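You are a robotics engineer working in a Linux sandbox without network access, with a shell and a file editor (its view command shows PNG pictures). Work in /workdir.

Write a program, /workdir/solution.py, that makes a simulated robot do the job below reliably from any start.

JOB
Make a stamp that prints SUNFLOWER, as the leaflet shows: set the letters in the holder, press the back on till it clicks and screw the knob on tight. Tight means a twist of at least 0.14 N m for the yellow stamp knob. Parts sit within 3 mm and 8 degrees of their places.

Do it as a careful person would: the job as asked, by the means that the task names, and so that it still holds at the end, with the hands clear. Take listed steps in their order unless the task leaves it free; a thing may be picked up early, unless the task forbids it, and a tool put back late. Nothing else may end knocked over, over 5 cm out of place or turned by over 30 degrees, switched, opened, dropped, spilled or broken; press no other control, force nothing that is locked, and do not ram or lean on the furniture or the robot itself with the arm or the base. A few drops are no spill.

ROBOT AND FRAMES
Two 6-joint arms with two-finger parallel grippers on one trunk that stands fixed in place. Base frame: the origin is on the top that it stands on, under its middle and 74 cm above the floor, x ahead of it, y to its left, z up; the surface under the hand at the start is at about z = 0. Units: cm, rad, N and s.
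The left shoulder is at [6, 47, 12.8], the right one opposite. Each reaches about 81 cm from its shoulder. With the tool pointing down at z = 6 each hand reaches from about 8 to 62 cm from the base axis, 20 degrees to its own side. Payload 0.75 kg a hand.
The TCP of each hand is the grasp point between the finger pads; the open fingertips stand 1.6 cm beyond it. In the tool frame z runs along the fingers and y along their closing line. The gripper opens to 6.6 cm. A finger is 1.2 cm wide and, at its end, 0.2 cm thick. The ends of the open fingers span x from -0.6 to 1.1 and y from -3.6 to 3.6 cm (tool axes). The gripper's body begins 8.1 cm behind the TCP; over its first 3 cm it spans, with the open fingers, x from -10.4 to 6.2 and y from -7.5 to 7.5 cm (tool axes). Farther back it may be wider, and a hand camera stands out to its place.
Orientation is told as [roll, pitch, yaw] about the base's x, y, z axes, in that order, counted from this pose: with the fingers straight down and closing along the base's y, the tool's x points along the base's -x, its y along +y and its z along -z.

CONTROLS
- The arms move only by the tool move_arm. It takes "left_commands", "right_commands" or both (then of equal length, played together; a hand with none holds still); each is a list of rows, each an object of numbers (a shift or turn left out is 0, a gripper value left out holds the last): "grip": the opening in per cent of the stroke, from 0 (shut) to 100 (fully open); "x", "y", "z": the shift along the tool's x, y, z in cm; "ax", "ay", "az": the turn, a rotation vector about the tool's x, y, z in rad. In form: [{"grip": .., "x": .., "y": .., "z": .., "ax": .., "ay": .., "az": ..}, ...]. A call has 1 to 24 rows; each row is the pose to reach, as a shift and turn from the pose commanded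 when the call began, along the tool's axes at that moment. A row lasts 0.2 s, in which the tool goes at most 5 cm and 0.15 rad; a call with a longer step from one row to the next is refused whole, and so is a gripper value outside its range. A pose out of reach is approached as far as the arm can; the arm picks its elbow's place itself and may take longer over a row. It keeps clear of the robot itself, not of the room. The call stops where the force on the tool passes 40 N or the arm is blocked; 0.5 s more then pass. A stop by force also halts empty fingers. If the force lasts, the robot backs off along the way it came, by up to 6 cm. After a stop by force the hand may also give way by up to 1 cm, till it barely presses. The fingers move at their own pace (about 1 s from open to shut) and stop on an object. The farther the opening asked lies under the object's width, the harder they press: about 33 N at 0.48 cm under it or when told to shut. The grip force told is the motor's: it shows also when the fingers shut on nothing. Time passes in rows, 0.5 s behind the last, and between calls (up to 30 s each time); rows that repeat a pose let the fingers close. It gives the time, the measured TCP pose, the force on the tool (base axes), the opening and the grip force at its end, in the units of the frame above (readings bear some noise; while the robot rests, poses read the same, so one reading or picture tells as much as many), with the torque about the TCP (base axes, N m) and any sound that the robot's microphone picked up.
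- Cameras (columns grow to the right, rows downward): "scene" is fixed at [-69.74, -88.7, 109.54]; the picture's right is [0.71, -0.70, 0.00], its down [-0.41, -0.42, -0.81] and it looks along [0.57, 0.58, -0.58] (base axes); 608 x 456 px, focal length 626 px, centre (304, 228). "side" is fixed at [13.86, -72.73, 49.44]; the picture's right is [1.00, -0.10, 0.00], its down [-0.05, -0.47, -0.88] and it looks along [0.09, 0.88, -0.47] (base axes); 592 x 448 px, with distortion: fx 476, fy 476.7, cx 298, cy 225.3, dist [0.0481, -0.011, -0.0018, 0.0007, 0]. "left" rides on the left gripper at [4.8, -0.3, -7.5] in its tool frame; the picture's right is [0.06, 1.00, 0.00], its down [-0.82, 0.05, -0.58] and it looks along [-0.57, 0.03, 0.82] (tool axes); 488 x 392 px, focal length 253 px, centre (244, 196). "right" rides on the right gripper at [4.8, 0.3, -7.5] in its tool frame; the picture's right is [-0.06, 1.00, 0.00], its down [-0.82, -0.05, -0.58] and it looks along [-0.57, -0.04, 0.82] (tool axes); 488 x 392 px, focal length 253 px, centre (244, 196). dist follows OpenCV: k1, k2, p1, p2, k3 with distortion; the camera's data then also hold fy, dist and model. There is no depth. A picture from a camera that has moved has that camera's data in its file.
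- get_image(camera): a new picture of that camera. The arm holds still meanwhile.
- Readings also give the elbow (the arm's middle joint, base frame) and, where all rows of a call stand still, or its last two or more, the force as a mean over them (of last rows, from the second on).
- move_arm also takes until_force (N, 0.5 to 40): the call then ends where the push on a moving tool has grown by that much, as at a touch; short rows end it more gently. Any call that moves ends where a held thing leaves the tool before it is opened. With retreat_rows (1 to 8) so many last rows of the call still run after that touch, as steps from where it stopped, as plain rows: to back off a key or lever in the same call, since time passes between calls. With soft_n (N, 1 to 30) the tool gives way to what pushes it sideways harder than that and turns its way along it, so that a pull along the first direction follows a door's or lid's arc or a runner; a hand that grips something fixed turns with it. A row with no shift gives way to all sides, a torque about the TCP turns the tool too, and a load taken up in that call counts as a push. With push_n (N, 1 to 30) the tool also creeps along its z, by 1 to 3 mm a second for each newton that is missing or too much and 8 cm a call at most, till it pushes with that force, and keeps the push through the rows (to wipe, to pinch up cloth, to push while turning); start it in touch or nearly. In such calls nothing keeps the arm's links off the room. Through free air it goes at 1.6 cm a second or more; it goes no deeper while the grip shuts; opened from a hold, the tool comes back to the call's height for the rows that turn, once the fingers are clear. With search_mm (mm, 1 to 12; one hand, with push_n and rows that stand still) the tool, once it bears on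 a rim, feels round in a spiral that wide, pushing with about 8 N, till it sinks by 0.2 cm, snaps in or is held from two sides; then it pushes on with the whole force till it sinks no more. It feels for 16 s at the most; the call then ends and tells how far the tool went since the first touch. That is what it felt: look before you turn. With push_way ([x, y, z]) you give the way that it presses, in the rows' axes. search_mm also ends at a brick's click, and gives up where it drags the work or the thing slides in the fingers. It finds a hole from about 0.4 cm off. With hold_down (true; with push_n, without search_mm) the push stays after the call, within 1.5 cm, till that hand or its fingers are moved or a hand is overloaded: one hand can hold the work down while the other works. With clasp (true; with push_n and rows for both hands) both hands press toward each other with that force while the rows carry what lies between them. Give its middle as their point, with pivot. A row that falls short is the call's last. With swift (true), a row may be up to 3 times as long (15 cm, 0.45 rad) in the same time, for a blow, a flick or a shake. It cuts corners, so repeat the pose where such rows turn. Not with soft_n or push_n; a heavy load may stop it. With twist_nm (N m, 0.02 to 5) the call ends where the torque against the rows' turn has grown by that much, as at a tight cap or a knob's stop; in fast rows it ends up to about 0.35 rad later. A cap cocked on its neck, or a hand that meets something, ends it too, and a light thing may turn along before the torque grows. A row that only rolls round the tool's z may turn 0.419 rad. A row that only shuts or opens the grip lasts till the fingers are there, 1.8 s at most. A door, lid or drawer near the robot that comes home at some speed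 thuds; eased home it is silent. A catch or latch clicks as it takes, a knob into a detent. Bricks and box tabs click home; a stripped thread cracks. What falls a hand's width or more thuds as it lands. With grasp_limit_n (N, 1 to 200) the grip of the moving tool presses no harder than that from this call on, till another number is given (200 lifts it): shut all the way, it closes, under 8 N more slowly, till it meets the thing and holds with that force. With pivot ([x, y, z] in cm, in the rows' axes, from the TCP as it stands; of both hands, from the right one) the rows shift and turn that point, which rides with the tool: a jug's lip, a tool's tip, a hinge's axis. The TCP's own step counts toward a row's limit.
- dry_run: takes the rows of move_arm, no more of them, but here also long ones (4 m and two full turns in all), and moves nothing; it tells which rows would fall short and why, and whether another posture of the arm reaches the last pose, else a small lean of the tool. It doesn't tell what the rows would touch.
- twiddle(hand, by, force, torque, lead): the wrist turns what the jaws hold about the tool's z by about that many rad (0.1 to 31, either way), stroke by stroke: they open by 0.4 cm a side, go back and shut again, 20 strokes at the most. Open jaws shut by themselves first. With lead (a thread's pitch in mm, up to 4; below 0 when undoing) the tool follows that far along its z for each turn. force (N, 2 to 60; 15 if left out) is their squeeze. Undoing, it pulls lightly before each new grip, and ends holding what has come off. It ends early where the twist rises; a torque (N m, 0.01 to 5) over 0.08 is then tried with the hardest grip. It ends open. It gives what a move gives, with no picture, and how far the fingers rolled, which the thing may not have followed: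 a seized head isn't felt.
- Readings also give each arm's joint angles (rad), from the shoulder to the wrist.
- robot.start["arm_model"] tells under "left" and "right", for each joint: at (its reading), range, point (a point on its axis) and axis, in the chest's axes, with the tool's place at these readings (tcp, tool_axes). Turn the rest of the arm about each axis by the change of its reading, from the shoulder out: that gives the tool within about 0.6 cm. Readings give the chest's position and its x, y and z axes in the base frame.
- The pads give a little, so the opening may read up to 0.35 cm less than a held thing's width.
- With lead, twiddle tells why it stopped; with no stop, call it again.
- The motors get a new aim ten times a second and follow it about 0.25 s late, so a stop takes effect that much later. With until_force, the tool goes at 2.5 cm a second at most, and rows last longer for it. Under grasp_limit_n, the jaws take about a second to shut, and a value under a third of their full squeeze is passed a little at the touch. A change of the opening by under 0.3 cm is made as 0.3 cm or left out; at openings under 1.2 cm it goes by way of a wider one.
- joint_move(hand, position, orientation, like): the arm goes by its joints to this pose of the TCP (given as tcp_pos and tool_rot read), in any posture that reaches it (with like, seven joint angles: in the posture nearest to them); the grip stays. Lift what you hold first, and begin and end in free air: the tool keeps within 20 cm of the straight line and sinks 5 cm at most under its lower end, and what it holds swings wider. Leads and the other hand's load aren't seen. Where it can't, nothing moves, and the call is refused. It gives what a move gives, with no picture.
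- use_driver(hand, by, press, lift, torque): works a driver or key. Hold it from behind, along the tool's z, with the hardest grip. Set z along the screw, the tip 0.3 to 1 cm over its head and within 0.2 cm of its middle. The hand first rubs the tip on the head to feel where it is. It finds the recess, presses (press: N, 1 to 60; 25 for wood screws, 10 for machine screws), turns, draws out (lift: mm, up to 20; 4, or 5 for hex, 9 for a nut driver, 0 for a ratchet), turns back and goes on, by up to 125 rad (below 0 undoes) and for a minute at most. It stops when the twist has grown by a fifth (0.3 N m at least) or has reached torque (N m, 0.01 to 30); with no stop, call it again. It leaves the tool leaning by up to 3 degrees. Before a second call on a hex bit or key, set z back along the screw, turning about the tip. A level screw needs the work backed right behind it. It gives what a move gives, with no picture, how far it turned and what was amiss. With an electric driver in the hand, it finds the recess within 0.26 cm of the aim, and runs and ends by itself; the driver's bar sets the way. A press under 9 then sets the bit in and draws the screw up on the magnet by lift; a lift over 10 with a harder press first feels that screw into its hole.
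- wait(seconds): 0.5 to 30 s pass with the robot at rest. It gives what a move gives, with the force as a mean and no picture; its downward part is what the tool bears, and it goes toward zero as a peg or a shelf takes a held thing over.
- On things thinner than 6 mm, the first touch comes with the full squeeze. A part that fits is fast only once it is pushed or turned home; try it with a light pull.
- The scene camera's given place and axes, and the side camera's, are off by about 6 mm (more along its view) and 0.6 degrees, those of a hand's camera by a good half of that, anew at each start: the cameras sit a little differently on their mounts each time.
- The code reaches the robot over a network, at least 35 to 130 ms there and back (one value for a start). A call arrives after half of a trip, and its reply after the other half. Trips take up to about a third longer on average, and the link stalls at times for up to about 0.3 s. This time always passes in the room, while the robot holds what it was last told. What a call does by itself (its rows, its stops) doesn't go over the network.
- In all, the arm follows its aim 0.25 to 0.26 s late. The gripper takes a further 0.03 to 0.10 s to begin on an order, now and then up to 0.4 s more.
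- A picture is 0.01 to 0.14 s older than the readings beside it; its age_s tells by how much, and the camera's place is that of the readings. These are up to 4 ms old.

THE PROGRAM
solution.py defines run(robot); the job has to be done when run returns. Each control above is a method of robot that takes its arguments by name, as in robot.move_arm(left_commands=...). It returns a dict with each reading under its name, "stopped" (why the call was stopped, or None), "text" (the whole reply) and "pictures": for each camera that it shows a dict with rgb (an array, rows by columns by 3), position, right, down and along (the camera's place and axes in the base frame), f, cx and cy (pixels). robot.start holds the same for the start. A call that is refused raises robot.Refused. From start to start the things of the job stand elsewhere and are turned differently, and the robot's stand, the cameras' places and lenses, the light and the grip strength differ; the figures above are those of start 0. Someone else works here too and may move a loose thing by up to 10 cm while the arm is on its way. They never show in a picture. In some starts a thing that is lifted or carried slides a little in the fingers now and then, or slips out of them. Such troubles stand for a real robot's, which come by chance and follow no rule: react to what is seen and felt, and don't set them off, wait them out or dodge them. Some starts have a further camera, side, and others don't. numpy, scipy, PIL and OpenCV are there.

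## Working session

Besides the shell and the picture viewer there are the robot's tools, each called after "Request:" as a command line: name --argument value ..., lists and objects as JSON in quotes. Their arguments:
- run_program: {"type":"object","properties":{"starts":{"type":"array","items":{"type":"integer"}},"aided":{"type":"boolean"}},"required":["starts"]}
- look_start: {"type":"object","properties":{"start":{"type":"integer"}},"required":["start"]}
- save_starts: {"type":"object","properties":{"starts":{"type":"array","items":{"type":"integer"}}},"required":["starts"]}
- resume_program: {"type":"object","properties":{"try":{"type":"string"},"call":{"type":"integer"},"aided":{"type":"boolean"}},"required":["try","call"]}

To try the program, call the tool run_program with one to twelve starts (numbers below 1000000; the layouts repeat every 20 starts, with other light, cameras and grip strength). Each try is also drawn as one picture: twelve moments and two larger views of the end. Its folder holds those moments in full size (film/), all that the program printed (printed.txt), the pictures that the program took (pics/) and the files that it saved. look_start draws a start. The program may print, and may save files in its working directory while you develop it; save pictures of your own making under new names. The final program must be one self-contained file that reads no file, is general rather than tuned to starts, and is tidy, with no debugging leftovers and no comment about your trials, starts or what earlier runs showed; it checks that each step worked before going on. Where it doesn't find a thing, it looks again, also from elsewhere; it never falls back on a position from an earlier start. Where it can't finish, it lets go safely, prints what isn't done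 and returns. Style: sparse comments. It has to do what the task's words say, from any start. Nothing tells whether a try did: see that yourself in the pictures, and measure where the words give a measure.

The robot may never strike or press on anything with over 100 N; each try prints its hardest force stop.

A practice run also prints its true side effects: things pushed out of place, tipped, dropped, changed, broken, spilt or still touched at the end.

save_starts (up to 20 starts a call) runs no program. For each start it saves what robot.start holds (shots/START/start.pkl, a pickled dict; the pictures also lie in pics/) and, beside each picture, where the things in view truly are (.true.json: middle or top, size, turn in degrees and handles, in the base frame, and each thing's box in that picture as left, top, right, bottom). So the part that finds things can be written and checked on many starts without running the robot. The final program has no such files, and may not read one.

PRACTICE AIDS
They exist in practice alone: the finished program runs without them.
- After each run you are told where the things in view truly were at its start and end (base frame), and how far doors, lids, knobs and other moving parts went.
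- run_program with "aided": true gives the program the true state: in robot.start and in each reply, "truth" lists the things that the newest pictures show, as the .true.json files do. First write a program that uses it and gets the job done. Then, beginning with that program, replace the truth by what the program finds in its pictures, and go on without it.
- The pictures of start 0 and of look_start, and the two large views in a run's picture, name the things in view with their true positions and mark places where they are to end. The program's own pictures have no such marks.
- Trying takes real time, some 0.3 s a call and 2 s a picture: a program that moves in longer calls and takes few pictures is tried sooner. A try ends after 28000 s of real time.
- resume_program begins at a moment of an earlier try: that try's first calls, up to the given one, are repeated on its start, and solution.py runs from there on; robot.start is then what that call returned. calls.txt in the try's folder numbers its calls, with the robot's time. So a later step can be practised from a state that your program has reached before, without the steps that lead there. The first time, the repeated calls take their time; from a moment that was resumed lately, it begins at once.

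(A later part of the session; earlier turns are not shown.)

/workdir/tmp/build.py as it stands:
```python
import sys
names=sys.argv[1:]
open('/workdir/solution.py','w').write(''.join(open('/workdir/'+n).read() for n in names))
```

Request:
run_program --starts '[300,302,304,306,308,310,313,314,315,316,317,319]' --aided true

```text
start 300: the program ran to its end; ended at 1103 s after 606 calls; force stops 0; side effects: none; picture: runs/032_start300/film.png
truly, at the start (base frame, cm): letter o peg middle [45.2, 13.8, 3.1], turned 159.0 degrees; letter f peg middle [33.3, 33.3, 3.1], turned -78.0 degrees; letter s peg middle [39.5, -11.0, 3.1], turned -136.0 degrees; letter w peg middle [31.9, -9.4, 3.1], turned 165.0 degrees; letter e peg middle [17.5, 8.4, 2.2], turned -113.0 degrees; letter r peg middle [29.5, 27.0, 3.1], turned 16.0 degrees; letter n peg middle [19.6, 19.5, 2.2], turned -80.0 degrees; letter l peg middle [25.0, -0.5, 3.1], turned -165.0 degrees; letter u peg middle [17.3, -19.6, 2.2], turned 101.0 degrees; stamp back middle [44.5, -2.8, 2.0], turned -91.0 degrees; yellow stamp knob middle [34.3, 6.8, 2.7], turned -151.0 degrees; letter y peg middle [33.5, -18.5, 3.3], turned -90.0 degrees; letter a peg middle [33.5, 24.5, 3.3], turned -90.0 degrees; letter d peg middle [26.5, 29.0, 3.3], turned -90.0 degrees; letter holder middle [29.0, 3.0, 4.1], turned -90.0 degrees; stamp board middle [36.5, 3.0, 1.4], turned -90.0 degrees
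truly, at the end (base frame, cm): letter o peg middle [29.0, 1.2, 3.4], turned 90.0 degrees; letter f peg middle [29.0, 4.7, 3.4], turned -90.0 degrees; letter s peg middle [29.0, 10.0, 3.4], turned -90.0 degrees; letter w peg middle [29.0, -0.5, 3.4], turned -90.0 degrees; letter e peg middle [29.0, -2.3, 3.4], turned -90.0 degrees; letter r peg middle [29.0, -4.1, 3.4], turned -90.0 degrees; letter n peg middle [29.0, 6.4, 3.4], turned -90.0 degrees; letter l peg middle [29.0, 2.9, 3.4], turned -90.0 degrees; letter u peg middle [29.0, 8.2, 3.4], turned -92.0 degrees; stamp back middle [29.0, 3.0, 6.6], turned -90.0 degrees; yellow stamp knob middle [29.0, 3.0, 8.5], turned -140.0 degrees; letter d peg middle [26.5, 29.0, 3.3], turned -90.0 degrees; letter a peg middle [33.5, 24.5, 3.3], turned -90.0 degrees; letter y peg middle [33.5, -18.5, 3.3], turned -90.0 degrees
t1103 real2110 cpu234 looks162 ['350:DROP W', '504:DROP E', '579:DROP R', '636:DROP back', '667:DROP back', '761:DROP knob', '796:DROP knob', '839:it is not where it was seen', '901:the place to put it down is ']

start 302: the program ran to its end; ended at 1119 s after 644 calls; force stops 0; side effects: none; picture: runs/032_start302/film.png
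truly, at the start (base frame, cm): letter o peg middle [35.8, 8.5, 3.1], turned -19.0 degrees; letter f peg middle [36.1, 35.7, 3.1], turned 36.0 degrees; letter s peg middle [36.8, -14.5, 3.1], turned -105.0 degrees; letter w peg middle [32.0, -29.1, 3.1], turned 56.0 degrees; letter e peg middle [30.3, 22.6, 3.1], turned 65.0 degrees; letter r peg middle [18.8, 19.8, 2.2], turned -45.0 degrees; letter n peg middle [30.3, -23.1, 3.1], turned -76.0 degrees; letter l peg middle [25.3, 12.5, 3.1], turned 163.0 degrees; letter u peg middle [23.8, -10.3, 3.1], turned 151.0 degrees; stamp back middle [44.5, -5.4, 2.0], turned 100.0 degrees; yellow stamp knob middle [46.0, 13.7, 2.7], turned -13.0 degrees; letter y peg middle [33.5, -18.5, 3.3], turned -90.0 degrees; letter holder middle [29.0, 3.0, 4.1], turned -90.0 degrees; letter a peg middle [33.5, 24.5, 3.3], turned -90.0 degrees; stamp board middle [36.5, 3.0, 1.4], turned -90.0 degrees; letter d peg middle [26.5, 29.0, 3.3], turned -90.0 degrees
truly, at the end (base frame, cm): letter o peg middle [29.0, 1.3, 3.4], turned -90.0 degrees; letter f peg middle [29.0, 4.8, 3.4], turned -91.0 degrees; letter s peg middle [29.0, 10.1, 3.4], turned -90.0 degrees; letter w peg middle [29.0, -0.5, 3.4], turned -90.0 degrees; letter e peg middle [29.0, -2.2, 3.4], turned -91.0 degrees; letter r peg middle [29.0, -3.9, 3.4], turned -90.0 degrees; letter n peg middle [29.0, 6.6, 3.4], turned -90.0 degrees; letter l peg middle [29.0, 3.0, 3.4], turned -90.0 degrees; letter u peg middle [29.0, 8.3, 3.4], turned -90.0 degrees; stamp back middle [29.0, 3.0, 6.6], turned 90.0 degrees; yellow stamp knob middle [29.0, 3.0, 8.5], turned 2.0 degrees; letter d peg middle [26.5, 29.0, 3.3], turned -90.0 degrees; letter a peg middle [33.5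, 24.5, 3.3], turned -90.0 degrees; letter y peg middle [33.5, -18.5, 3.3], turned -90.0 degrees
t1119 real2006 cpu192 looks159 ['38:DROP S', '136:DROP U', '324:DROP L', '397:DROP O', '464:DROP W', '631:DROP E', '753:DROP back', '837:DROP knob']

start 304: the program ran to its end; ended at 1129 s after 596 calls; force stops 0; side effects: none; picture: runs/032_start304/film.png
truly, at the start (base frame, cm): letter o peg middle [47.9, -4.7, 3.1], turned 72.0 degrees; letter f peg middle [37.8, 28.3, 3.1], turned 77.0 degrees; letter s peg middle [32.9, 3.0, 3.1], turned -69.0 degrees; letter w peg middle [33.1, -29.4, 3.1], turned 66.0 degrees; letter e peg middle [19.1, 4.0, 2.2], turned 23.0 degrees; letter r peg middle [23.3, 8.5, 3.1], turned 110.0 degrees; letter n peg middle [21.2, -0.4, 3.1], turned -89.0 degrees; letter l peg middle [18.8, -7.5, 2.2], turned 66.0 degrees; letter u peg middle [17.7, -14.1, 2.2], turned -154.0 degrees; stamp back middle [41.7, -1.4, 2.3], turned -82.0 degrees; yellow stamp knob middle [34.4, 7.9, 2.7], turned 180.0 degrees; letter y peg middle [33.5, -18.5, 3.3], turned -90.0 degrees; letter a peg middle [33.5, 24.5, 3.3], turned -90.0 degrees; letter d peg middle [26.5, 29.0, 3.3], turned -90.0 degrees; letter holder middle [29.0, 3.0, 4.1], turned -90.0 degrees; stamp board middle [36.5, 3.0, 1.4], turned -90.0 degrees
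truly, at the end (base frame, cm): letter o peg middle [29.0, 1.3, 3.4], turned -90.0 degrees; letter f peg middle [29.0, 4.8, 3.4], turned -90.0 degrees; letter s peg middle [29.0, 10.1, 3.4], turned -90.0 degrees; letter w peg middle [29.0, -0.5, 3.4], turned -90.0 degrees; letter e peg middle [29.0, -2.2, 3.4], turned -90.0 degrees; letter r peg middle [29.0, -4.0, 3.4], turned -90.0 degrees; letter n peg middle [29.0, 6.6, 3.4], turned -90.0 degrees; letter l peg middle [29.0, 3.1, 3.4], turned -90.0 degrees; letter u peg middle [29.0, 8.3, 3.4], turned -90.0 degrees; stamp back middle [29.0, 3.0, 6.6], turned -90.0 degrees; yellow stamp knob middle [29.0, 3.0, 8.5], turned -18.0 degrees; letter d peg middle [26.5, 29.0, 3.3], turned -90.0 degrees; letter a peg middle [33.5, 24.5, 3.3], turned -90.0 degrees; letter y peg middle [33.5, -18.5, 3.3], turned -90.0 degrees
t1129 real2094 cpu262 looks147 ['143:DROP U', '245:DROP N', '386:DROP L', '464:DROP O', '624:DROP W', '810:DROP back', '878:DROP back']

start 306: the program ran to its end; ended at 1108 s after 640 calls; force stops 0; side effects: none; picture: runs/032_start306/film.png
truly, at the start (base frame, cm): letter o peg middle [47.4, -11.9, 3.1], turned 98.0 degrees; letter f peg middle [33.6, 23.0, 3.1], turned 113.0 degrees; letter s peg middle [38.1, -15.9, 3.1], turned -154.0 degrees; letter w peg middle [36.1, -38.8, 3.1], turned -96.0 degrees; letter e peg middle [19.6, 2.7, 2.2], turned -70.0 degrees; letter r peg middle [22.3, -10.1, 3.1], turned 24.0 degrees; letter n peg middle [28.3, -36.4, 3.1], turned -144.0 degrees; letter l peg middle [17.0, -0.9, 2.2], turned -165.0 degrees; letter u peg middle [19.7, -16.5, 2.2], turned 174.0 degrees; stamp back middle [36.5, -0.4, 2.0], turned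 89.0 degrees; yellow stamp knob middle [45.9, -19.6, 2.7], turned -64.0 degrees; letter y peg middle [33.5, -28.5, 3.3], turned -90.0 degrees; letter d peg middle [26.5, 19.0, 3.3], turned -90.0 degrees; letter a peg middle [33.5, 14.5, 3.3], turned -90.0 degrees; letter holder middle [29.0, -7.0, 4.1], turned -90.0 degrees; stamp board middle [36.5, -7.0, 1.4], turned -90.0 degrees
truly, at the end (base frame, cm): letter o peg middle [29.0, -8.7, 3.4], turned 90.0 degrees; letter f peg middle [29.0, -5.2, 3.4], turned -90.0 degrees; letter s peg middle [29.0, 0.1, 3.4], turned -90.0 degrees; letter w peg middle [29.0, -10.4, 3.4], turned -90.0 degrees; letter e peg middle [29.1, -12.2, 3.4], turned -90.0 degrees; letter r peg middle [29.1, -13.9, 3.4], turned -90.0 degrees; letter n peg middle [29.0, -3.4, 3.4], turned -91.0 degrees; letter l peg middle [29.0, -6.9, 3.4], turned -90.0 degrees; letter u peg middle [29.1, -1.7, 3.4], turned -90.0 degrees; stamp back middle [29.0, -6.9, 6.6], turned 90.0 degrees; yellow stamp knob middle [47.4, -27.0, 2.7], turned -166.0 degrees; letter y peg middle [33.5, -28.5, 3.3], turned -90.0 degrees; letter d peg middle [26.5, 19.0, 3.3], turned -90.0 degrees; letter a peg middle [33.5, 14.5, 3.3], turned -90.0 degrees
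Not done: the knob is not tight; the steps after that were left out.
t1108 real2001 cpu264 looks179 ['88:DROP U', '272:DROP F', '306:DROP f?', '468:DROP L', '551:DROP O', '611:DROP W', '712:DROP R', '734:it is not where it was seen', '828:DROP back', '893:it is not where it was seen', '911:DROP knob', '929:no way was found to grip and']

start 308: the program ran to its end; ended at 1249 s after 682 calls; force stops 0; side effects: none; picture: runs/032_start308/film.png
truly, at the start (base frame, cm): letter o peg middle [32.4, 25.8, 3.1], turned 20.0 degrees; letter f peg middle [33.5, 48.3, 3.1], turned -52.0 degrees; letter s peg middle [34.1, 5.9, 3.1], turned 8.0 degrees; letter w peg middle [36.0, -15.7, 3.1], turned 6.0 degrees; letter e peg middle [20.9, 28.8, 3.1], turned -18.0 degrees; letter r peg middle [16.8, 32.9, 2.2], turned 137.0 degrees; letter n peg middle [17.3, -2.8, 2.2], turned 165.0 degrees; letter l peg middle [15.5, 18.1, 0.8], turned -150.0 degrees; letter u peg middle [21.0, 3.8, 3.1], turned -113.0 degrees; stamp back middle [45.6, 21.7, 2.0], turned 64.0 degrees; yellow stamp knob middle [45.3, -3.8, 2.7], turned -145.0 degrees; letter y peg middle [33.5, -8.5, 3.3], turned -90.0 degrees; letter a peg middle [33.5, 34.5, 3.3], turned -90.0 degrees; letter holder middle [29.0, 13.0, 4.1], turned -90.0 degrees; letter d peg middle [26.5, 39.0, 3.3], turned -90.0 degrees; stamp board middle [36.5, 13.0, 1.4], turned -90.0 degrees
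truly, at the end (base frame, cm): letter o peg middle [29.0, 11.3, 3.4], turned -90.0 degrees; letter s peg middle [29.0, 20.1, 3.4], turned -90.0 degrees; letter w peg middle [29.0, 9.6, 3.4], turned -91.0 degrees; letter e peg middle [29.0, 7.8, 3.4], turned -90.0 degrees; letter r peg middle [29.0, 6.0, 3.4], turned -90.0 degrees; letter n peg middle [29.0, 16.6, 3.4], turned -90.0 degrees; letter l peg middle [29.0, 13.1, 3.4], turned -90.0 degrees; letter u peg middle [29.0, 18.3, 3.4], turned -90.0 degrees; stamp back middle [29.0, 13.1, 6.6], turned 90.0 degrees; yellow stamp knob middle [29.0, 13.1, 8.5], turned 160.0 degrees; letter d peg middle [26.5, 39.0, 3.3], turned -90.0 degrees; letter a peg middle [33.5, 34.5, 3.3], turned -90.0 degrees; letter holder middle [29.0, 13.1, 4.1], turned -90.0 degrees
t1249 real2452 cpu350 looks171 ['131:DROP U', '262:DROP F', '448:DROP O', '694:DROP W', '899:DROP back', '990:DROP knob', '1021:DROP knob']

start 310: the program ran to its end; ended at 1156 s after 624 calls; force stops 0; side effects: stamp knob is still touched; picture: runs/032_start310/film.png
truly, at the start (base frame, cm): letter o peg middle [34.1, 17.0, 3.1], turned -132.0 degrees; letter f peg middle [34.1, 38.9, 3.1], turned 93.0 degrees; letter s peg middle [43.8, -8.1, 3.1], turned 152.0 degrees; letter w peg middle [33.7, -24.3, 3.1], turned 113.0 degrees; letter e peg middle [22.4, -0.3, 3.1], turned -90.0 degrees; letter r peg middle [17.4, 9.7, 2.2], turned -18.0 degrees; letter n peg middle [25.4, 0.3, 3.1], turned -165.0 degrees; letter l peg middle [26.9, -21.2, 3.1], turned 73.0 degrees; letter u peg middle [19.2, -3.5, 2.2], turned 118.0 degrees; stamp back middle [45.8, 21.9, 2.0], turned 104.0 degrees; yellow stamp knob middle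 [37.3, 1.5, 2.7], turned -77.0 degrees; letter y peg middle [33.5, -13.5, 3.3], turned -90.0 degrees; letter holder middle [29.0, 8.0, 4.1], turned -90.0 degrees; stamp board middle [36.5, 8.0, 1.4], turned -90.0 degrees; letter a peg middle [33.5, 29.5, 3.3], turned -90.0 degrees; letter d peg middle [26.5, 34.0, 3.3], turned -90.0 degrees
truly, at the end (base frame, cm): letter o peg middle [29.0, 6.3, 3.4], turned -90.0 degrees; letter f peg middle [29.0, 9.7, 3.4], turned -90.0 degrees; letter s peg middle [29.0, 15.0, 3.4], turned 89.0 degrees; letter w peg middle [29.0, 4.5, 3.4], turned -90.0 degrees; letter e peg middle [29.0, 2.7, 3.4], turned -90.0 degrees; letter r peg middle [29.0, 1.0, 3.4], turned -90.0 degrees; letter n peg middle [29.0, 11.5, 3.4], turned -90.0 degrees; letter l peg middle [29.0, 8.0, 3.4], turned -90.0 degrees; letter u peg middle [29.0, 13.2, 3.4], turned -90.0 degrees; stamp back middle [29.0, 8.0, 6.6], turned 90.0 degrees; yellow stamp knob middle [41.8, 24.1, 14.7], turned -93.0 degrees; letter a peg middle [33.5, 29.5, 3.3], turned -90.0 degrees; letter d peg middle [26.5, 34.0, 3.3], turned -90.0 degrees; stamp board middle [36.5, 8.0, 1.4], turned -90.0 degrees; letter holder middle [29.0, 8.0, 4.1], turned -90.0 degrees; stamp leaflet middle [63.3, 8.0, 13.3], turned -90.0 degrees
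Not done: the knob is not tight; the steps after that were left out.
Not done: the hands could not be drawn back.
t1156 real2130 cpu304 looks193 ['126:DROP U', '432:DROP W', '628:DROP E', '776:DROP R', '870:DROP back', '906:DROP back', '987:DROP knob', '1011:no way was found to grip and', '1027:no way was found to grip and', '1113:the place to put it down is ', '1115:there is no place to put it ', '1118:there is no place to put it ']

start 313: the program ran to its end; ended at 1041 s after 623 calls; force stops 0; side effects: none; picture: runs/032_start313/film.png
truly, at the start (base frame, cm): letter o peg middle [38.1, -2.6, 3.1], turned 26.0 degrees; letter f peg middle [30.3, 30.5, 3.1], turned -21.0 degrees; letter s peg middle [34.9, -22.1, 3.1], turned 33.0 degrees; letter w peg middle [30.6, -31.6, 3.1], turned 95.0 degrees; letter e peg middle [12.7, 17.1, 2.2], turned -58.0 degrees; letter r peg middle [20.0, 4.3, 3.1], turned 15.0 degrees; letter n peg middle [17.2, -19.8, 3.1], turned -15.0 degrees; letter l peg middle [13.3, 3.4, 2.2], turned 82.0 degrees; letter u peg middle [20.1, -5.2, 3.1], turned -137.0 degrees; stamp back middle [35.0, 14.2, 2.5], turned 95.0 degrees; yellow stamp knob middle [28.5, 0.7, 2.7], turned 178.0 degrees; letter y peg middle [28.5, -23.5, 3.3], turned -90.0 degrees; letter holder middle [24.0, -2.0, 4.1], turned -90.0 degrees; stamp board middle [31.5, -2.0, 1.4], turned -90.0 degrees; letter a peg middle [28.5, 19.5, 3.3], turned -90.0 degrees; stamp leaflet middle [58.6, -1.2, 13.3], turned -91.0 degrees
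truly, at the end (base frame, cm): letter o peg middle [24.0, -3.6, 3.4], turned 90.0 degrees; letter f peg middle [24.0, -0.1, 3.4], turned -90.0 degrees; letter s peg middle [24.0, 5.1, 3.4], turned 90.0 degrees; letter w peg middle [24.0, -5.4, 3.4], turned -90.0 degrees; letter e peg middle [24.0, -7.1, 3.4], turned -90.0 degrees; letter r peg middle [24.0, -8.9, 3.4], turned -90.0 degrees; letter n peg middle [24.0, 1.6, 3.4], turned -90.0 degrees; letter l peg middle [24.0, -1.9, 3.4], turned -90.0 degrees; letter u peg middle [24.0, 3.4, 3.4], turned -90.0 degrees; stamp back middle [24.0, -1.9, 6.6], turned 90.0 degrees; yellow stamp knob middle [24.0, -1.9, 8.5], turned 40.0 degrees; letter y peg middle [28.5, -23.4, 3.3], turned -90.0 degrees; letter d peg middle [21.5, 24.1, 3.3], turned -90.0 degrees; letter a peg middle [28.5, 19.6, 3.3], turned -90.0 degrees
t1041 real1967 cpu159 looks141 ['297:DROP F', '456:DROP L', '585:DROP W', '764:DROP back', '797:DROP back']

start 314: the program ran to its end; ended at 1192 s after 660 calls; force stops 0; side effects: none; picture: runs/032_start314/film.png
truly, at the start (base frame, cm): letter o peg middle [38.1, -3.5, 3.1], turned 6.0 degrees; letter f peg middle [34.4, 32.2, 3.1], turned 135.0 degrees; letter s peg middle [44.7, -3.0, 3.1], turned -11.0 degrees; letter w peg middle [36.6, -28.4, 3.1], turned 82.0 degrees; letter e peg middle [26.2, 16.0, 3.1], turned -170.0 degrees; letter r peg middle [23.1, -3.1, 3.1], turned -115.0 degrees; letter n peg middle [17.1, 9.6, 0.8], turned -128.0 degrees; letter l peg middle [18.2, -3.6, 2.2], turned -163.0 degrees; letter u peg middle [14.7, 4.1, 0.8], turned -124.0 degrees; stamp back middle [43.4, 9.8, 2.0], turned 40.0 degrees; yellow stamp knob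 middle [36.0, -14.1, 2.7], turned -137.0 degrees; letter y peg middle [33.5, -18.5, 3.3], turned -90.0 degrees; letter holder middle [29.0, 3.0, 4.1], turned -90.0 degrees; letter a peg middle [33.5, 24.5, 3.3], turned -90.0 degrees; stamp board middle [36.5, 3.0, 1.4], turned -90.0 degrees; letter d peg middle [26.5, 29.0, 3.3], turned -90.0 degrees
truly, at the end (base frame, cm): letter o peg middle [29.0, 1.2, 3.4], turned 90.0 degrees; letter f peg middle [29.0, 4.7, 3.4], turned -90.0 degrees; letter s peg middle [29.0, 10.0, 3.4], turned 89.0 degrees; letter w peg middle [29.0, -0.5, 3.4], turned -90.0 degrees; letter e peg middle [29.0, -2.3, 3.4], turned -90.0 degrees; letter r peg middle [29.0, -4.0, 3.4], turned -91.0 degrees; letter n peg middle [29.0, 6.5, 3.4], turned -90.0 degrees; letter l peg middle [29.0, 3.0, 3.4], turned -90.0 degrees; letter u peg middle [29.0, 8.2, 3.4], turned -90.0 degrees; stamp back middle [29.0, 3.0, 6.6], turned -90.0 degrees; yellow stamp knob middle [29.0, 3.0, 8.5], turned 167.0 degrees; letter d peg middle [26.5, 29.0, 3.3], turned -90.0 degrees; letter a peg middle [33.5, 24.5, 3.3], turned -90.0 degrees; letter y peg middle [33.5, -18.5, 3.3], turned -90.0 degrees
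t1192 real2138 cpu232 looks183 ['137:DROP u?', '572:DROP E', '719:DROP back', '814:it is not where it was seen', '817:it is not where it was seen', '830:DROP knob', '920:it is not where it was seen', '931:no way was found to grip and', '940:no way was found to grip and', '949:no way was found to grip and', '1010:the place to put it down is ']

start 315: the program ran to its end; ended at 902 s after 498 calls; force stops 0; side effects: none; picture: runs/032_start315/film.png
truly, at the start (base frame, cm): letter o peg middle [35.1, 14.5, 3.1], turned 70.0 degrees; letter f peg middle [32.4, 23.6, 3.1], turned -11.0 degrees; letter s peg middle [39.7, -19.2, 3.1], turned -28.0 degrees; letter w peg middle [30.5, -37.0, 3.1], turned 9.0 degrees; letter e peg middle [21.4, -14.3, 3.1], turned 88.0 degrees; letter r peg middle [12.1, 3.0, 2.2], turned -170.0 degrees; letter n peg middle [18.4, -7.5, 3.1], turned -129.0 degrees; letter l peg middle [12.6, -21.9, 2.2], turned 21.0 degrees; letter u peg middle [17.8, -1.9, 3.1], turned 22.0 degrees; stamp back middle [34.4, -6.1, 2.7], turned -88.0 degrees; yellow stamp knob middle [40.5, -5.9, 2.7], turned 24.0 degrees; letter y peg middle [28.5, -23.5, 3.3], turned -90.0 degrees; letter a peg middle [28.5, 19.5, 3.3], turned -90.0 degrees; letter holder middle [24.0, -2.0, 4.1], turned -90.0 degrees; stamp board middle [31.5, -2.0, 1.4], turned -90.0 degrees; letter d peg middle [21.5, 24.0, 3.3], turned -90.0 degrees
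truly, at the end (base frame, cm): letter o peg middle [24.0, -3.7, 3.4], turned 90.0 degrees; letter f peg middle [24.0, -0.2, 3.4], turned -90.0 degrees; letter s peg middle [24.0, 5.0, 3.4], turned 90.0 degrees; letter w peg middle [24.0, -5.5, 3.4], turned -90.0 degrees; letter e peg middle [24.0, -7.2, 3.4], turned -90.0 degrees; letter r peg middle [24.0, -9.0, 3.4], turned -90.0 degrees; letter n peg middle [24.0, 1.5, 3.4], turned -90.0 degrees; letter l peg middle [24.0, -2.0, 3.4], turned -90.0 degrees; letter u peg middle [24.0, 3.3, 3.4], turned -90.0 degrees; stamp back middle [24.0, -2.0, 6.6], turned -90.0 degrees; yellow stamp knob middle [24.0, -2.0, 8.5], turned -169.0 degrees; letter d peg middle [21.5, 24.0, 3.3], turned -90.0 degrees; letter y peg middle [28.5, -23.5, 3.3], turned -90.0 degrees; letter a peg middle [28.5, 19.5, 3.3], turned -90.0 degrees
t902 real1734 cpu220 looks117 ['119:DROP U', '178:DROP N', '456:DROP W', '522:DROP E', '660:DROP back']

start 316: the program ran to its end; ended at 1453 s after 708 calls; force stops 0; side effects: none; picture: runs/032_start316/film.png
truly, at the start (base frame, cm): letter o peg middle [44.4, -0.5, 3.1], turned -107.0 degrees; letter f peg middle [34.8, 36.4, 3.1], turned -98.0 degrees; letter s peg middle [43.8, -18.5, 3.1], turned -2.0 degrees; letter w peg middle [36.9, -30.0, 3.1], turned 21.0 degrees; letter e peg middle [29.5, 27.5, 3.1], turned -115.0 degrees; letter r peg middle [24.2, 2.1, 3.1], turned -71.0 degrees; letter n peg middle [24.3, -7.4, 3.1], turned 168.0 degrees; letter l peg middle [26.6, -11.1, 3.1], turned -106.0 degrees; letter u peg middle [18.7, -20.7, 2.2], turned 19.0 degrees; stamp back middle [37.1, -3.4, 2.0], turned -72.0 degrees; yellow stamp knob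 middle [46.0, 4.5, 2.7], turned 49.0 degrees; letter y peg middle [33.5, -18.5, 3.3], turned -90.0 degrees; letter a peg middle [33.5, 24.5, 3.3], turned -90.0 degrees; letter holder middle [29.0, 3.0, 4.1], turned -90.0 degrees; stamp board middle [36.5, 3.0, 1.4], turned -90.0 degrees; letter d peg middle [26.5, 29.0, 3.3], turned -90.0 degrees
truly, at the end (base frame, cm): letter o peg middle [29.0, 1.3, 3.4], turned -90.0 degrees; letter f peg middle [29.0, 4.8, 3.4], turned -90.0 degrees; letter s peg middle [29.0, 10.0, 3.4], turned 90.0 degrees; letter w peg middle [29.0, -0.5, 3.4], turned -90.0 degrees; letter e peg middle [29.1, -2.2, 3.4], turned -90.0 degrees; letter r peg middle [29.0, -4.0, 3.4], turned -90.0 degrees; letter n peg middle [29.0, 6.5, 3.4], turned 90.0 degrees; stamp back middle [29.0, 3.0, 6.6], turned -90.0 degrees; yellow stamp knob middle [46.3, 13.6, 2.7], turned -25.0 degrees; letter d peg middle [26.5, 29.0, 3.3], turned -90.0 degrees; letter a peg middle [33.5, 24.5, 3.3], turned -90.0 degrees; letter y peg middle [33.5, -18.5, 3.3], turned -90.0 degrees
Not done: the knob is not tight; the steps after that were left out.
t1453 real2428 cpu378 looks215 ['134:DROP U', '332:it was not found', '523:it was not found', '558:DROP N', '704:DROP L', '819:DROP O', '928:DROP E', '1025:no way was found to grip and', '1036:no way was found to grip and', '1048:no way was found to grip and', '1057:no way was found to grip and', '1067:no way was found to grip and']

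start 317: the program ran to its end; ended at 1332 s after 572 calls; force stops 0; side effects: none; picture: runs/032_start317/film.png
truly, at the start (base frame, cm): letter o peg middle [44.0, 30.2, 3.1], turned 60.0 degrees; letter f peg middle [36.4, 35.9, 3.1], turned -16.0 degrees; letter s peg middle [48.7, 17.1, 3.1], turned -81.0 degrees; letter w peg middle [36.6, -17.9, 3.1], turned -147.0 degrees; letter e peg middle [25.2, 15.7, 3.1], turned -164.0 degrees; letter r peg middle [22.6, 36.5, 3.1], turned -19.0 degrees; letter n peg middle [17.5, 10.6, 2.2], turned -83.0 degrees; letter l peg middle [27.5, 0.2, 2.4], turned -90.0 degrees; letter u peg middle [18.6, 6.7, 2.2], turned 49.0 degrees; stamp back middle [39.5, 17.0, 2.8], turned -90.0 degrees; yellow stamp knob middle [34.4, 7.8, 2.7], turned -76.0 degrees; letter y peg middle [33.5, -8.5, 3.3], turned -90.0 degrees; letter holder middle [29.0, 13.0, 4.1], turned -90.0 degrees; stamp board middle [36.5, 13.0, 1.4], turned -90.0 degrees; letter a peg middle [33.5, 34.5, 3.3], turned -90.0 degrees; letter d peg middle [26.5, 39.0, 3.3], turned -90.0 degrees
truly, at the end (base frame, cm): letter o peg middle [29.0, 11.2, 3.4], turned -91.0 degrees; letter f peg middle [29.0, 14.8, 3.4], turned -90.0 degrees; letter s peg middle [29.0, 20.0, 3.4], turned -90.0 degrees; letter w peg middle [29.0, 9.5, 3.4], turned -91.0 degrees; letter e peg middle [29.0, 7.7, 3.4], turned -90.0 degrees; letter n peg middle [29.0, 16.5, 3.4], turned -90.0 degrees; letter l peg middle [29.0, 13.0, 3.4], turned -90.0 degrees; letter u peg middle [29.0, 18.3, 3.4], turned -90.0 degrees; stamp back middle [29.0, 13.0, 6.6], turned 90.0 degrees; yellow stamp knob middle [29.0, 13.0, 8.5], turned -23.0 degrees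; letter d peg middle [26.5, 39.0, 3.3], turned -90.0 degrees; letter a peg middle [33.5, 34.5, 3.3], turned -90.0 degrees
t1332 real2638 cpu547 looks163 ['45:stopped in row 8 (left hand)', '148:DROP N', '209:DROP F', '525:DROP E', '679:DROP back', '761:DROP knob', '800:no way was found to grip and', '832:no way was found to grip and', '868:a pose is out of reach', '903:no way was found to grip and', '936:no way was found to grip and', '969:no way was found to grip and']

start 319: the program ran to its end; ended at 971 s after 542 calls; force stops 0; side effects: none; picture: runs/032_start319/film.png
truly, at the start (base frame, cm): letter o peg middle [36.5, -2.5, 3.1], turned 53.0 degrees; letter f peg middle [38.5, 41.3, 3.1], turned -121.0 degrees; letter s peg middle [33.4, 21.3, 3.1], turned -8.0 degrees; letter w peg middle [33.3, -21.6, 3.1], turned -60.0 degrees; letter e peg middle [23.1, 25.0, 3.1], turned -136.0 degrees; letter r peg middle [22.7, 19.1, 3.1], turned -156.0 degrees; letter n peg middle [16.7, -7.5, 2.2], turned 81.0 degrees; letter l peg middle [21.9, -5.6, 3.1], turned -90.0 degrees; letter u peg middle [27.9, -18.6, 3.1], turned 80.0 degrees; stamp back middle [43.6, 15.1, 2.0], turned -95.0 degrees; yellow stamp knob middle [44.9, -2.0, 2.7], turned -163.0 degrees; letter y peg middle [33.5, -8.5, 3.3], turned -90.0 degrees; letter holder middle [29.0, 13.0, 4.1], turned -90.0 degrees; stamp board middle [36.5, 13.0, 1.4], turned -90.0 degrees; letter a peg middle [33.5, 34.5, 3.3], turned -90.0 degrees; letter d peg middle [26.5, 39.0, 3.3], turned -90.0 degrees
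truly, at the end (base frame, cm): letter o peg middle [29.0, 11.3, 3.4], turned 91.0 degrees; letter f peg middle [29.0, 14.8, 3.4], turned -90.0 degrees; letter s peg middle [29.0, 20.1, 3.4], turned -90.0 degrees; letter w peg middle [29.0, 9.6, 3.4], turned -90.0 degrees; letter e peg middle [29.0, 7.8, 3.4], turned -90.0 degrees; letter r peg middle [29.0, 6.0, 3.4], turned -90.0 degrees; letter n peg middle [29.0, 16.6, 3.4], turned -90.0 degrees; letter l peg middle [29.0, 13.1, 3.4], turned -89.0 degrees; letter u peg middle [29.0, 18.3, 3.4], turned -90.0 degrees; stamp back middle [29.0, 13.0, 6.6], turned -90.0 degrees; yellow stamp knob middle [29.0, 13.0, 8.5], turned 111.0 degrees; letter d peg middle [26.5, 39.0, 3.3], turned -90.0 degrees; letter a peg middle [33.5, 34.5, 3.3], turned -90.0 degrees; letter holder middle [29.0, 13.0, 4.1], turned -90.0 degrees; stamp board middle [36.5, 13.0, 1.4], turned -90.0 degrees
t971 real1878 cpu228 looks135 ['79:DROP U', '355:DROP L', '583:DROP R', '654:DROP back', '679:DROP back', '785:DROP knob']
```

```bash
cd /workdir; ls; ls runs | tail -30; wc -l src/*.py; cat mk.sh; cat tmp/sl.sh
```

```text
mk.sh
old
pics
runs
shots
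solution.py
src
start0
tmp
030_start126
030_start128
030_start130
030_start133
030_start134
030_start135
030_start136
030_start137
031_start201
031_start203
031_start207
031_start209
031_start211
031_start212
031_start218
031_start219
031_start225
031_start234
032_start300
032_start302
032_start304
032_start306
032_start308
032_start310
032_start313
032_start314
032_start315
032_start316
032_start317
032_start319
   135 src/a_geom.py
   130 src/b_shapes.py
   130 src/c_models.py
   250 src/d_vision.py
   229 src/e_arm.py
   254 src/f_find.py
   302 src/g_world.py
   230 src/h_plan.py
   448 src/i_job.py
  2108 total
#!/bin/bash
cd /workdir; python tmp/build.py src/[a-i]_*.py "$@" && python -c "import ast;ast.parse(open('solution.py').read())" && wc -l solution.py
#!/bin/bash
# run fromtime totime : log without peg entries
awk -v a=$2 -v b=$3 '$1>=a && $1<=b' /workdir/runs/$1/log.txt | sed -E 's/ (LOST )?\+?[A-Za-z]\??~?:-?[0-9.]+\/[a-z][0-9]+//g; s/ mv \[[^]]*\]//' | grep -v ">> scan" | cut -c1-${4:-150}
```

```bash
cd /workdir; cat src/h_plan.py
```

```text
# ---------------------------------------------------------------- planning

LIFT = 7.0
QUARTERS = np.arange(4) * np.pi / 2
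TWELFTHS = np.arange(12) * np.pi / 6
Grasp = namedtuple('Grasp', 'T span held width cost final')


def make_grasp(shape, T, cost, final=False):
    """A grip with the tool near T in the shape's frame: the tool's pose and the shape's width between the pads,
    both before and after the fingers shut. With a final grip the part can be fitted."""
    body = np.vstack([shape.points * scale for k in (1, 0.7, 0.4, 0.1) for scale in ((k, 1, 1), (1, k, 1))])

    def extent(tool):
        x, y, z = apply(inv(tool), body).T
        y = y[(z < 1.7) & (abs(x - 0.3) < 1.4 - 0.3 * z)]
        return (y.min(), y.max()) if len(y) else (0, 0)

    held = inv(centred(inv(T), shape))
    return Grasp(T @ pose(np.mean(extent(T)) * EY), np.ptp(extent(T)), held, np.ptp(extent(held)), cost, final)


def usual_grasps():
    def at(z, yaw, tilt, depth, aside=-0.3):
        return tool_at(z * EZ, yaw, tilt * DEG) @ pose((aside, 0, depth - 1.6))

    tilts, leaning, across = range(-135, 136, 15), (-30, -15, 0), QUARTERS[1::2]
    pegs = [(at(3.35 if abs(tilt) < 60 else 3, yaw, tilt, depth), 0.5 - depth, yaw in across and -30 <= tilt <= 15)
            for yaw, tilt, depth in itertools.product(QUARTERS, tilts, (0.5, 0.25, 0))]
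    pegs += [(flat(0, 0, PEG_LENGTH / 2, yaw) @ spin(np.pi / 2 * EX) @ at(0, flip, 0, 0.45), 2)
             for yaw, flip in itertools.product(QUARTERS, (0, np.pi))]
    backs = [(pose(y * EY) @ at(0.3, yaw, tilt, depth), abs(y) + 20 * depth ** 2, y == 0 and abs(tilt) < 20)
             for yaw, tilt, depth, y in itertools.product(across, range(-30, 31, 15), (0, -0.15, -0.35), (0, -2, 2))]
    backs += [(pose((0, y, BACK_THICKNESS / 2)) @ spin((side + askew) * DEG * EY) @ at(0, yaw, tilt, 0), abs(askew) / 8)
              for side, askew, yaw, tilt, y in itertools.product((-90, 90), (0, -25, 25), across, leaning, (-3, 3))]
    backs += [(pose((0, y, BACK_THICKNESS)) @ spin(np.pi * EY) @ at(0.3, yaw, tilt, depth), 1 + 20 * depth ** 2)
              for yaw, tilt, depth, y in itertools.product(across, leaning, (0, -0.25), (-3, 0, 3))]
    knobs = [(at(2.4, yaw, tilt, depth, 0), 1.1 - depth, tilt == 0)
             for yaw, tilt, depth in itertools.product(TWELFTHS, tilts, (1.1, 0.6))]
    return {shape: [make_grasp(shape, *row) for row in rows]
            for shape, rows in ((PEG, pegs), (BACK, backs), (KNOB, knobs))}


GRASPS = usual_grasps()
HAND_POINTS = np.vstack([f.vertices + (0, s * 1.5, 0) for s, f in FINGERS.items()] + [PALM.vertices])


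def spare_grasps(world, part):
    """Grips that are shifted and askew at random, and have room where a hemmed-in part lies."""
    rng, found = world.rng, []
    usual = [g for g in GRASPS[part.shape] if (part.T @ g.T)[2, 2] < -0.5]
    chances = np.array([g.width for g in usual]) ** 2
    slides = {PEG: (0 * EZ, -1.7 * EZ), BACK: (-3 * EY, 3 * EY), KNOB: (0 * EZ, 0 * EZ)}[part.shape]
    for i in rng.choice(len(usual), 3000, p=chances / chances.sum()) if usual else ():
        askew = (rng.normal(size=3) * (12, 15, 12)).clip(-25, 25) * DEG
        T = (pose(slides[0] + rng.random() * (slides[1] - slides[0])) @ usual[i].T @ pose(EZ, turn(askew))
             @ pose(rng.uniform(-0.25, 0.25, 3) - EZ))
        grasp = make_grasp(part.shape, T, 1 + 5 * norm(askew[::2]))
        tool = part.T @ grasp.T
        if abs(grasp.width - usual[i].width) < 0.1 and any(
                np.isfinite(strain(arm, tool[None])[0]) and clearance(world, arm, tool, grasp.span + 0.7, part) > 0.1
                for arm in world.arms):
            found.append(grasp)
            if len(found) == 40:
                break
    return found


def approach(tool):
    """The poses by which the hand comes to a grip from straight above: a slanting hand goes along its pads last."""
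    closing = tool[:3, 1]
    return [pose(2.2 * unit(EZ - closing[2] * closing)) @ tool] * int(abs(closing[2]) > 0.2) + [tool]


def strain(arm, tools, exact=False):
    """How awkward the tool poses are for the arm; infinite where it cannot reach them and lift from them."""
    q, slack = arm.solve(tools)
    slack = np.minimum(slack, arm.solve(raised(tools, LIFT))[1])
    pitch = np.arcsin(tools[:, 2, 0].clip(-1, 1))
    cost = ((pitch + 10 * DEG) / (30 * DEG)) ** 2 + 8 * tools[:, 2, 1] ** 2 + 12 * np.maximum(0.3 - slack, 0)
    stretch = 30 * np.maximum(1.05 - q[:, 2], 0) * exact
    return np.where(slack > 0.06, cost + stretch + 0.1 * abs(q[:, 5]), np.inf)


def clearance(world, arm, tool, width, part):
    """The room left around the hand, beyond the margins that its body needs."""
    others = [t for t in world.things() if t is not part]
    fingers = [finger for T in approach(tool) for finger in fingers_at(T, width)]
    palms = [Thing(PALM, T) for T in approach(tool)]
    return min(min(finger.distance(t) for finger in fingers for t in others),
               min(palm.distance(t) for palm in palms for t in others) - 0.6,
               min(body.distance(t) for body in fingers + palms for t in world.furniture(arm)) - 1.2)


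def room(world, part, T):
    """How far the part, put down at T, would be from all else."""
    others = [Thing(FITTINGS, np.eye(4)), world.leaflet] + [t for t in world.things()[1:] if t is not part]
    return min(Thing(part.shape, T).distance(t) for t in others)


def stances(part):
    """How a part may be put down from where it is. An overturned back is let go so that it tips flat."""
    if part.T[2, 2] > 0.85:
        return [np.eye(4)]
    lying = ([spin(roll * DEG * EY) for roll in (-45, 45)] if part.shape is BACK
             else [spin(np.pi / 2 * EY) @ spin(roll * EZ) for roll in QUARTERS])
    return [np.eye(4), max(lying, key=lambda T: T[2, :3] @ part.T[2, :3])]


def stopovers(world, part, ways, around=(0, 0)):
    """Free poses on the mat at which a part may be put down, turned in one of the ways."""
    poses = []
    for attempt in range(1000):
        x, y = np.clip(around + world.rng.normal(size=2) * (7, 10), (-13, -33), (11, 33))
        for way in ways:
            T = spin(world.rng.uniform(0, 2 * np.pi) * EZ) @ way
            foot = np.r_[apply(T, part.shape.middle)[:2], apply(T, part.shape.vertices)[:, 2].min()]
            T = pose((x, y, MAT_TOP) - foot) @ T
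            if room(world, part, T) > (2.5 if len(poses) > attempt / 25 - 8 else 1.2):
                poses.append(T)
        if len(poses) >= 200:
            break
    return poses


def plan(world, part, targets):
    """The first leg of the cheapest way to a target: the arm, the grasp, and a stopover or the target's index."""
    grasps = GRASPS[part.shape]
    found = cheapest(world, part, grasps, [], targets)
    if not found and part.shape is BACK and part.T[2, 2] < 0.85:
        return righting(world, part)
    if not found or found[0] > 6:
        stops = stopovers(world, part, stances(part))
        found = (cheapest(world, part, grasps, stops, targets) or found
                 or cheapest(world, part, grasps + spare_grasps(world, part), stops, targets))
    return found and found[1:]


def righting(world, back):
    """A leg that lays an overturned back flat, lets it go so that it tips flat, or else turns it part of the way."""
    grasps = [grasp._replace(final=True) for grasp in GRASPS[BACK] + spare_grasps(world, back)]
    for roll in (0, 45, 90, 135):
        ways = [spin(s * roll * DEG * EY) for s in (-1, 1)]
        stops = [raised(T, 0.7 * (roll > 0)) for T in stopovers(world, back, ways)]
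        if stops and (found := cheapest(world, back, grasps, [], stops)):
            return found[1], found[2], stops[found[4]], None
    return None


def cheapest(world, part, grasps, stops, targets):
    poses = np.array([part.T] + stops + targets)
    first = 1 + len(stops)
    tools = poses[:, None] @ np.array([g.held for g in grasps])
    tools[0] = part.T @ np.array([g.T for g in grasps])
    low = tools[..., 2, :3] @ HAND_POINTS.T + tools[..., 2, 3:]
    usable = (tools[..., 2, 2] < -0.45) & (low.min(2) > ground(tools[..., :3, 3]) - 0.3)
    usable[first:] &= [g.final for g in grasps]
    cost = np.full(usable.shape + (2,), np.inf)
    for a, arm in enumerate(world.arms):
        cost[usable, a] = strain(arm, tools[usable], np.nonzero(usable)[0] >= first)
    cost[:first] += np.array([g.cost for g in grasps])[:, None]
    cost[1:first] += 3 * (poses[1:first, 2, 2] < 0.9)[:, None, None]
    checked = set()
    for _ in range(400):
        # Per number of legs left: the cost of arriving anywhere with each grasp and arm, and of going on from there.
        arrivals, left = [], np.where(np.arange(len(poses)) < first, np.inf, 0)
        for _ in range(4 if stops else 1):
            arrivals.append(cost + left[:, None, None])
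            left = np.minimum(left, (cost + arrivals[-1].min(0)).min((1, 2)) + 3)
        if np.isinf(left[0]):
            return None
        at, legs = 0, []
        while at < first:
            arrival = arrivals.pop()
            g, a = np.unravel_index((cost[at] + arrival.min(0)).argmin(), cost.shape[1:])
            legs.append((at, arrival[:, g, a].argmin(), g, a))
            at = legs[-1][1]
        fresh = {(p, g, a) for *ends, g, a in legs for p in ends} - checked
        if not fresh:
            _, to, g, a = legs[0]
            return left[0], world.arms[a], grasps[g], poses[to] if to < first else None, to - first
        checked |= fresh
        for p, g, a in fresh:
            free = clearance(world, world.arms[a], tools[p, g], (grasps[g].width if p else grasps[g].span) + 0.7, part)
            cost[p, g, a] += 6 * max(0.3 - free, 0) if free > 0.08 else np.inf
    return None


def route(world, arm, goal):
    """Joint readings from here to the goal, bowed upward or outward as far as it takes to pass clear."""
    held = [(arm.load.shape, arm.grip)] if arm.load else []
    bodies = [(f.shape, f.T) for f in fingers_at(np.eye(4), arm.width)] + [(PALM, np.eye(4))] + held
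    points = np.vstack([apply(T, shape.vertices) for shape, T in bodies])
    floor = min(world.ceiling(), *(apply(arm.tool(q), points)[:, 2].min() for q in (arm.q, goal))) - 0.3
    middle = (arm.q + goal) / 2
    inward = unit(np.array([-5, 25 * arm.sign, 0]) - arm.tool(middle)[:3, 3] * (1, 1, 0))
    for up, aside in sorted(itertools.product((0, 2, 5, 9, 14), (0, 5, 10, 18)), key=sum):
        q, slack = arm.solve((pose(up * EZ + aside * inward) @ arm.tool(middle))[None])
        bow = wrap(q[0] - middle) if up or aside else np.zeros(6)
        t = eased(int(np.max((abs(goal - arm.q) + 2.5 * abs(bow)) / JOINT_STEP)) + 1)[:, None]
        path = arm.q + (goal - arm.q) * t + 4 * t * (1 - t) * bow
        tools = [arm.tool(q) for q in path]
        if (arm.slack(path).min() > 0 or not (up or aside)) \
                and min(apply(T, points)[:, 2].min() for T in tools) > floor \
                and all(Thing(shape, tool @ T).distance(t) > 1 for tool in tools[1:-2:2] for shape, T in bodies
                        for t in world.furniture(arm)):
            return list(path)
    return None


def viewpoints(world, points, normals, weights, near):
    """Arms and joint readings from which the points show well, best first, with what they would gain."""
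    rng, n, found = world.rng, 1500, []
    for arm in world.arms:
        tools = (turns(rng.uniform(-np.pi, np.pi, (n, 1)) * EZ) @ pose(R=DOWN)
                 @ turns((rng.normal(size=(n, 3)) * (10, 18, 0)).clip(-40, 40) * DEG))
        rays = unit(np.c_[rng.uniform(-0.5, 0.5, n), rng.uniform(-0.6, 0, n), np.ones(n)])
        seen = apply(arm.mount, rays * near * rng.uniform(0.6, 0.95, (n, 1)))
        aims = points[rng.choice(len(points), n, p=weights / weights.sum())]
        tools[:, :3, 3] = aims - np.einsum('nij,nj->ni', tools[:, :3, :3], seen)
        q, slack = arm.solve(tools)
        good = (slack > 0.1) & ((tools[:, 2, :3] @ HAND_POINTS.T).min(1) + tools[:, 2, 3] > world.ceiling() + 0.5)
        gain = sight(arm, tools[good] @ arm.mount, points, normals, near) @ weights
        rows = (abs(q[good] - arm.q) / JOINT_STEP).max(1)
        found += [(g / (1 + r / 60), g, arm, T) for g, r, T in zip(gain, rows, tools[good])]
    for _, gain, arm, T in sorted(found, key=lambda entry: -entry[0])[:200]:
        if clearance(world, arm, T, STROKE, None) > 1:
            yield gain, arm, T
```

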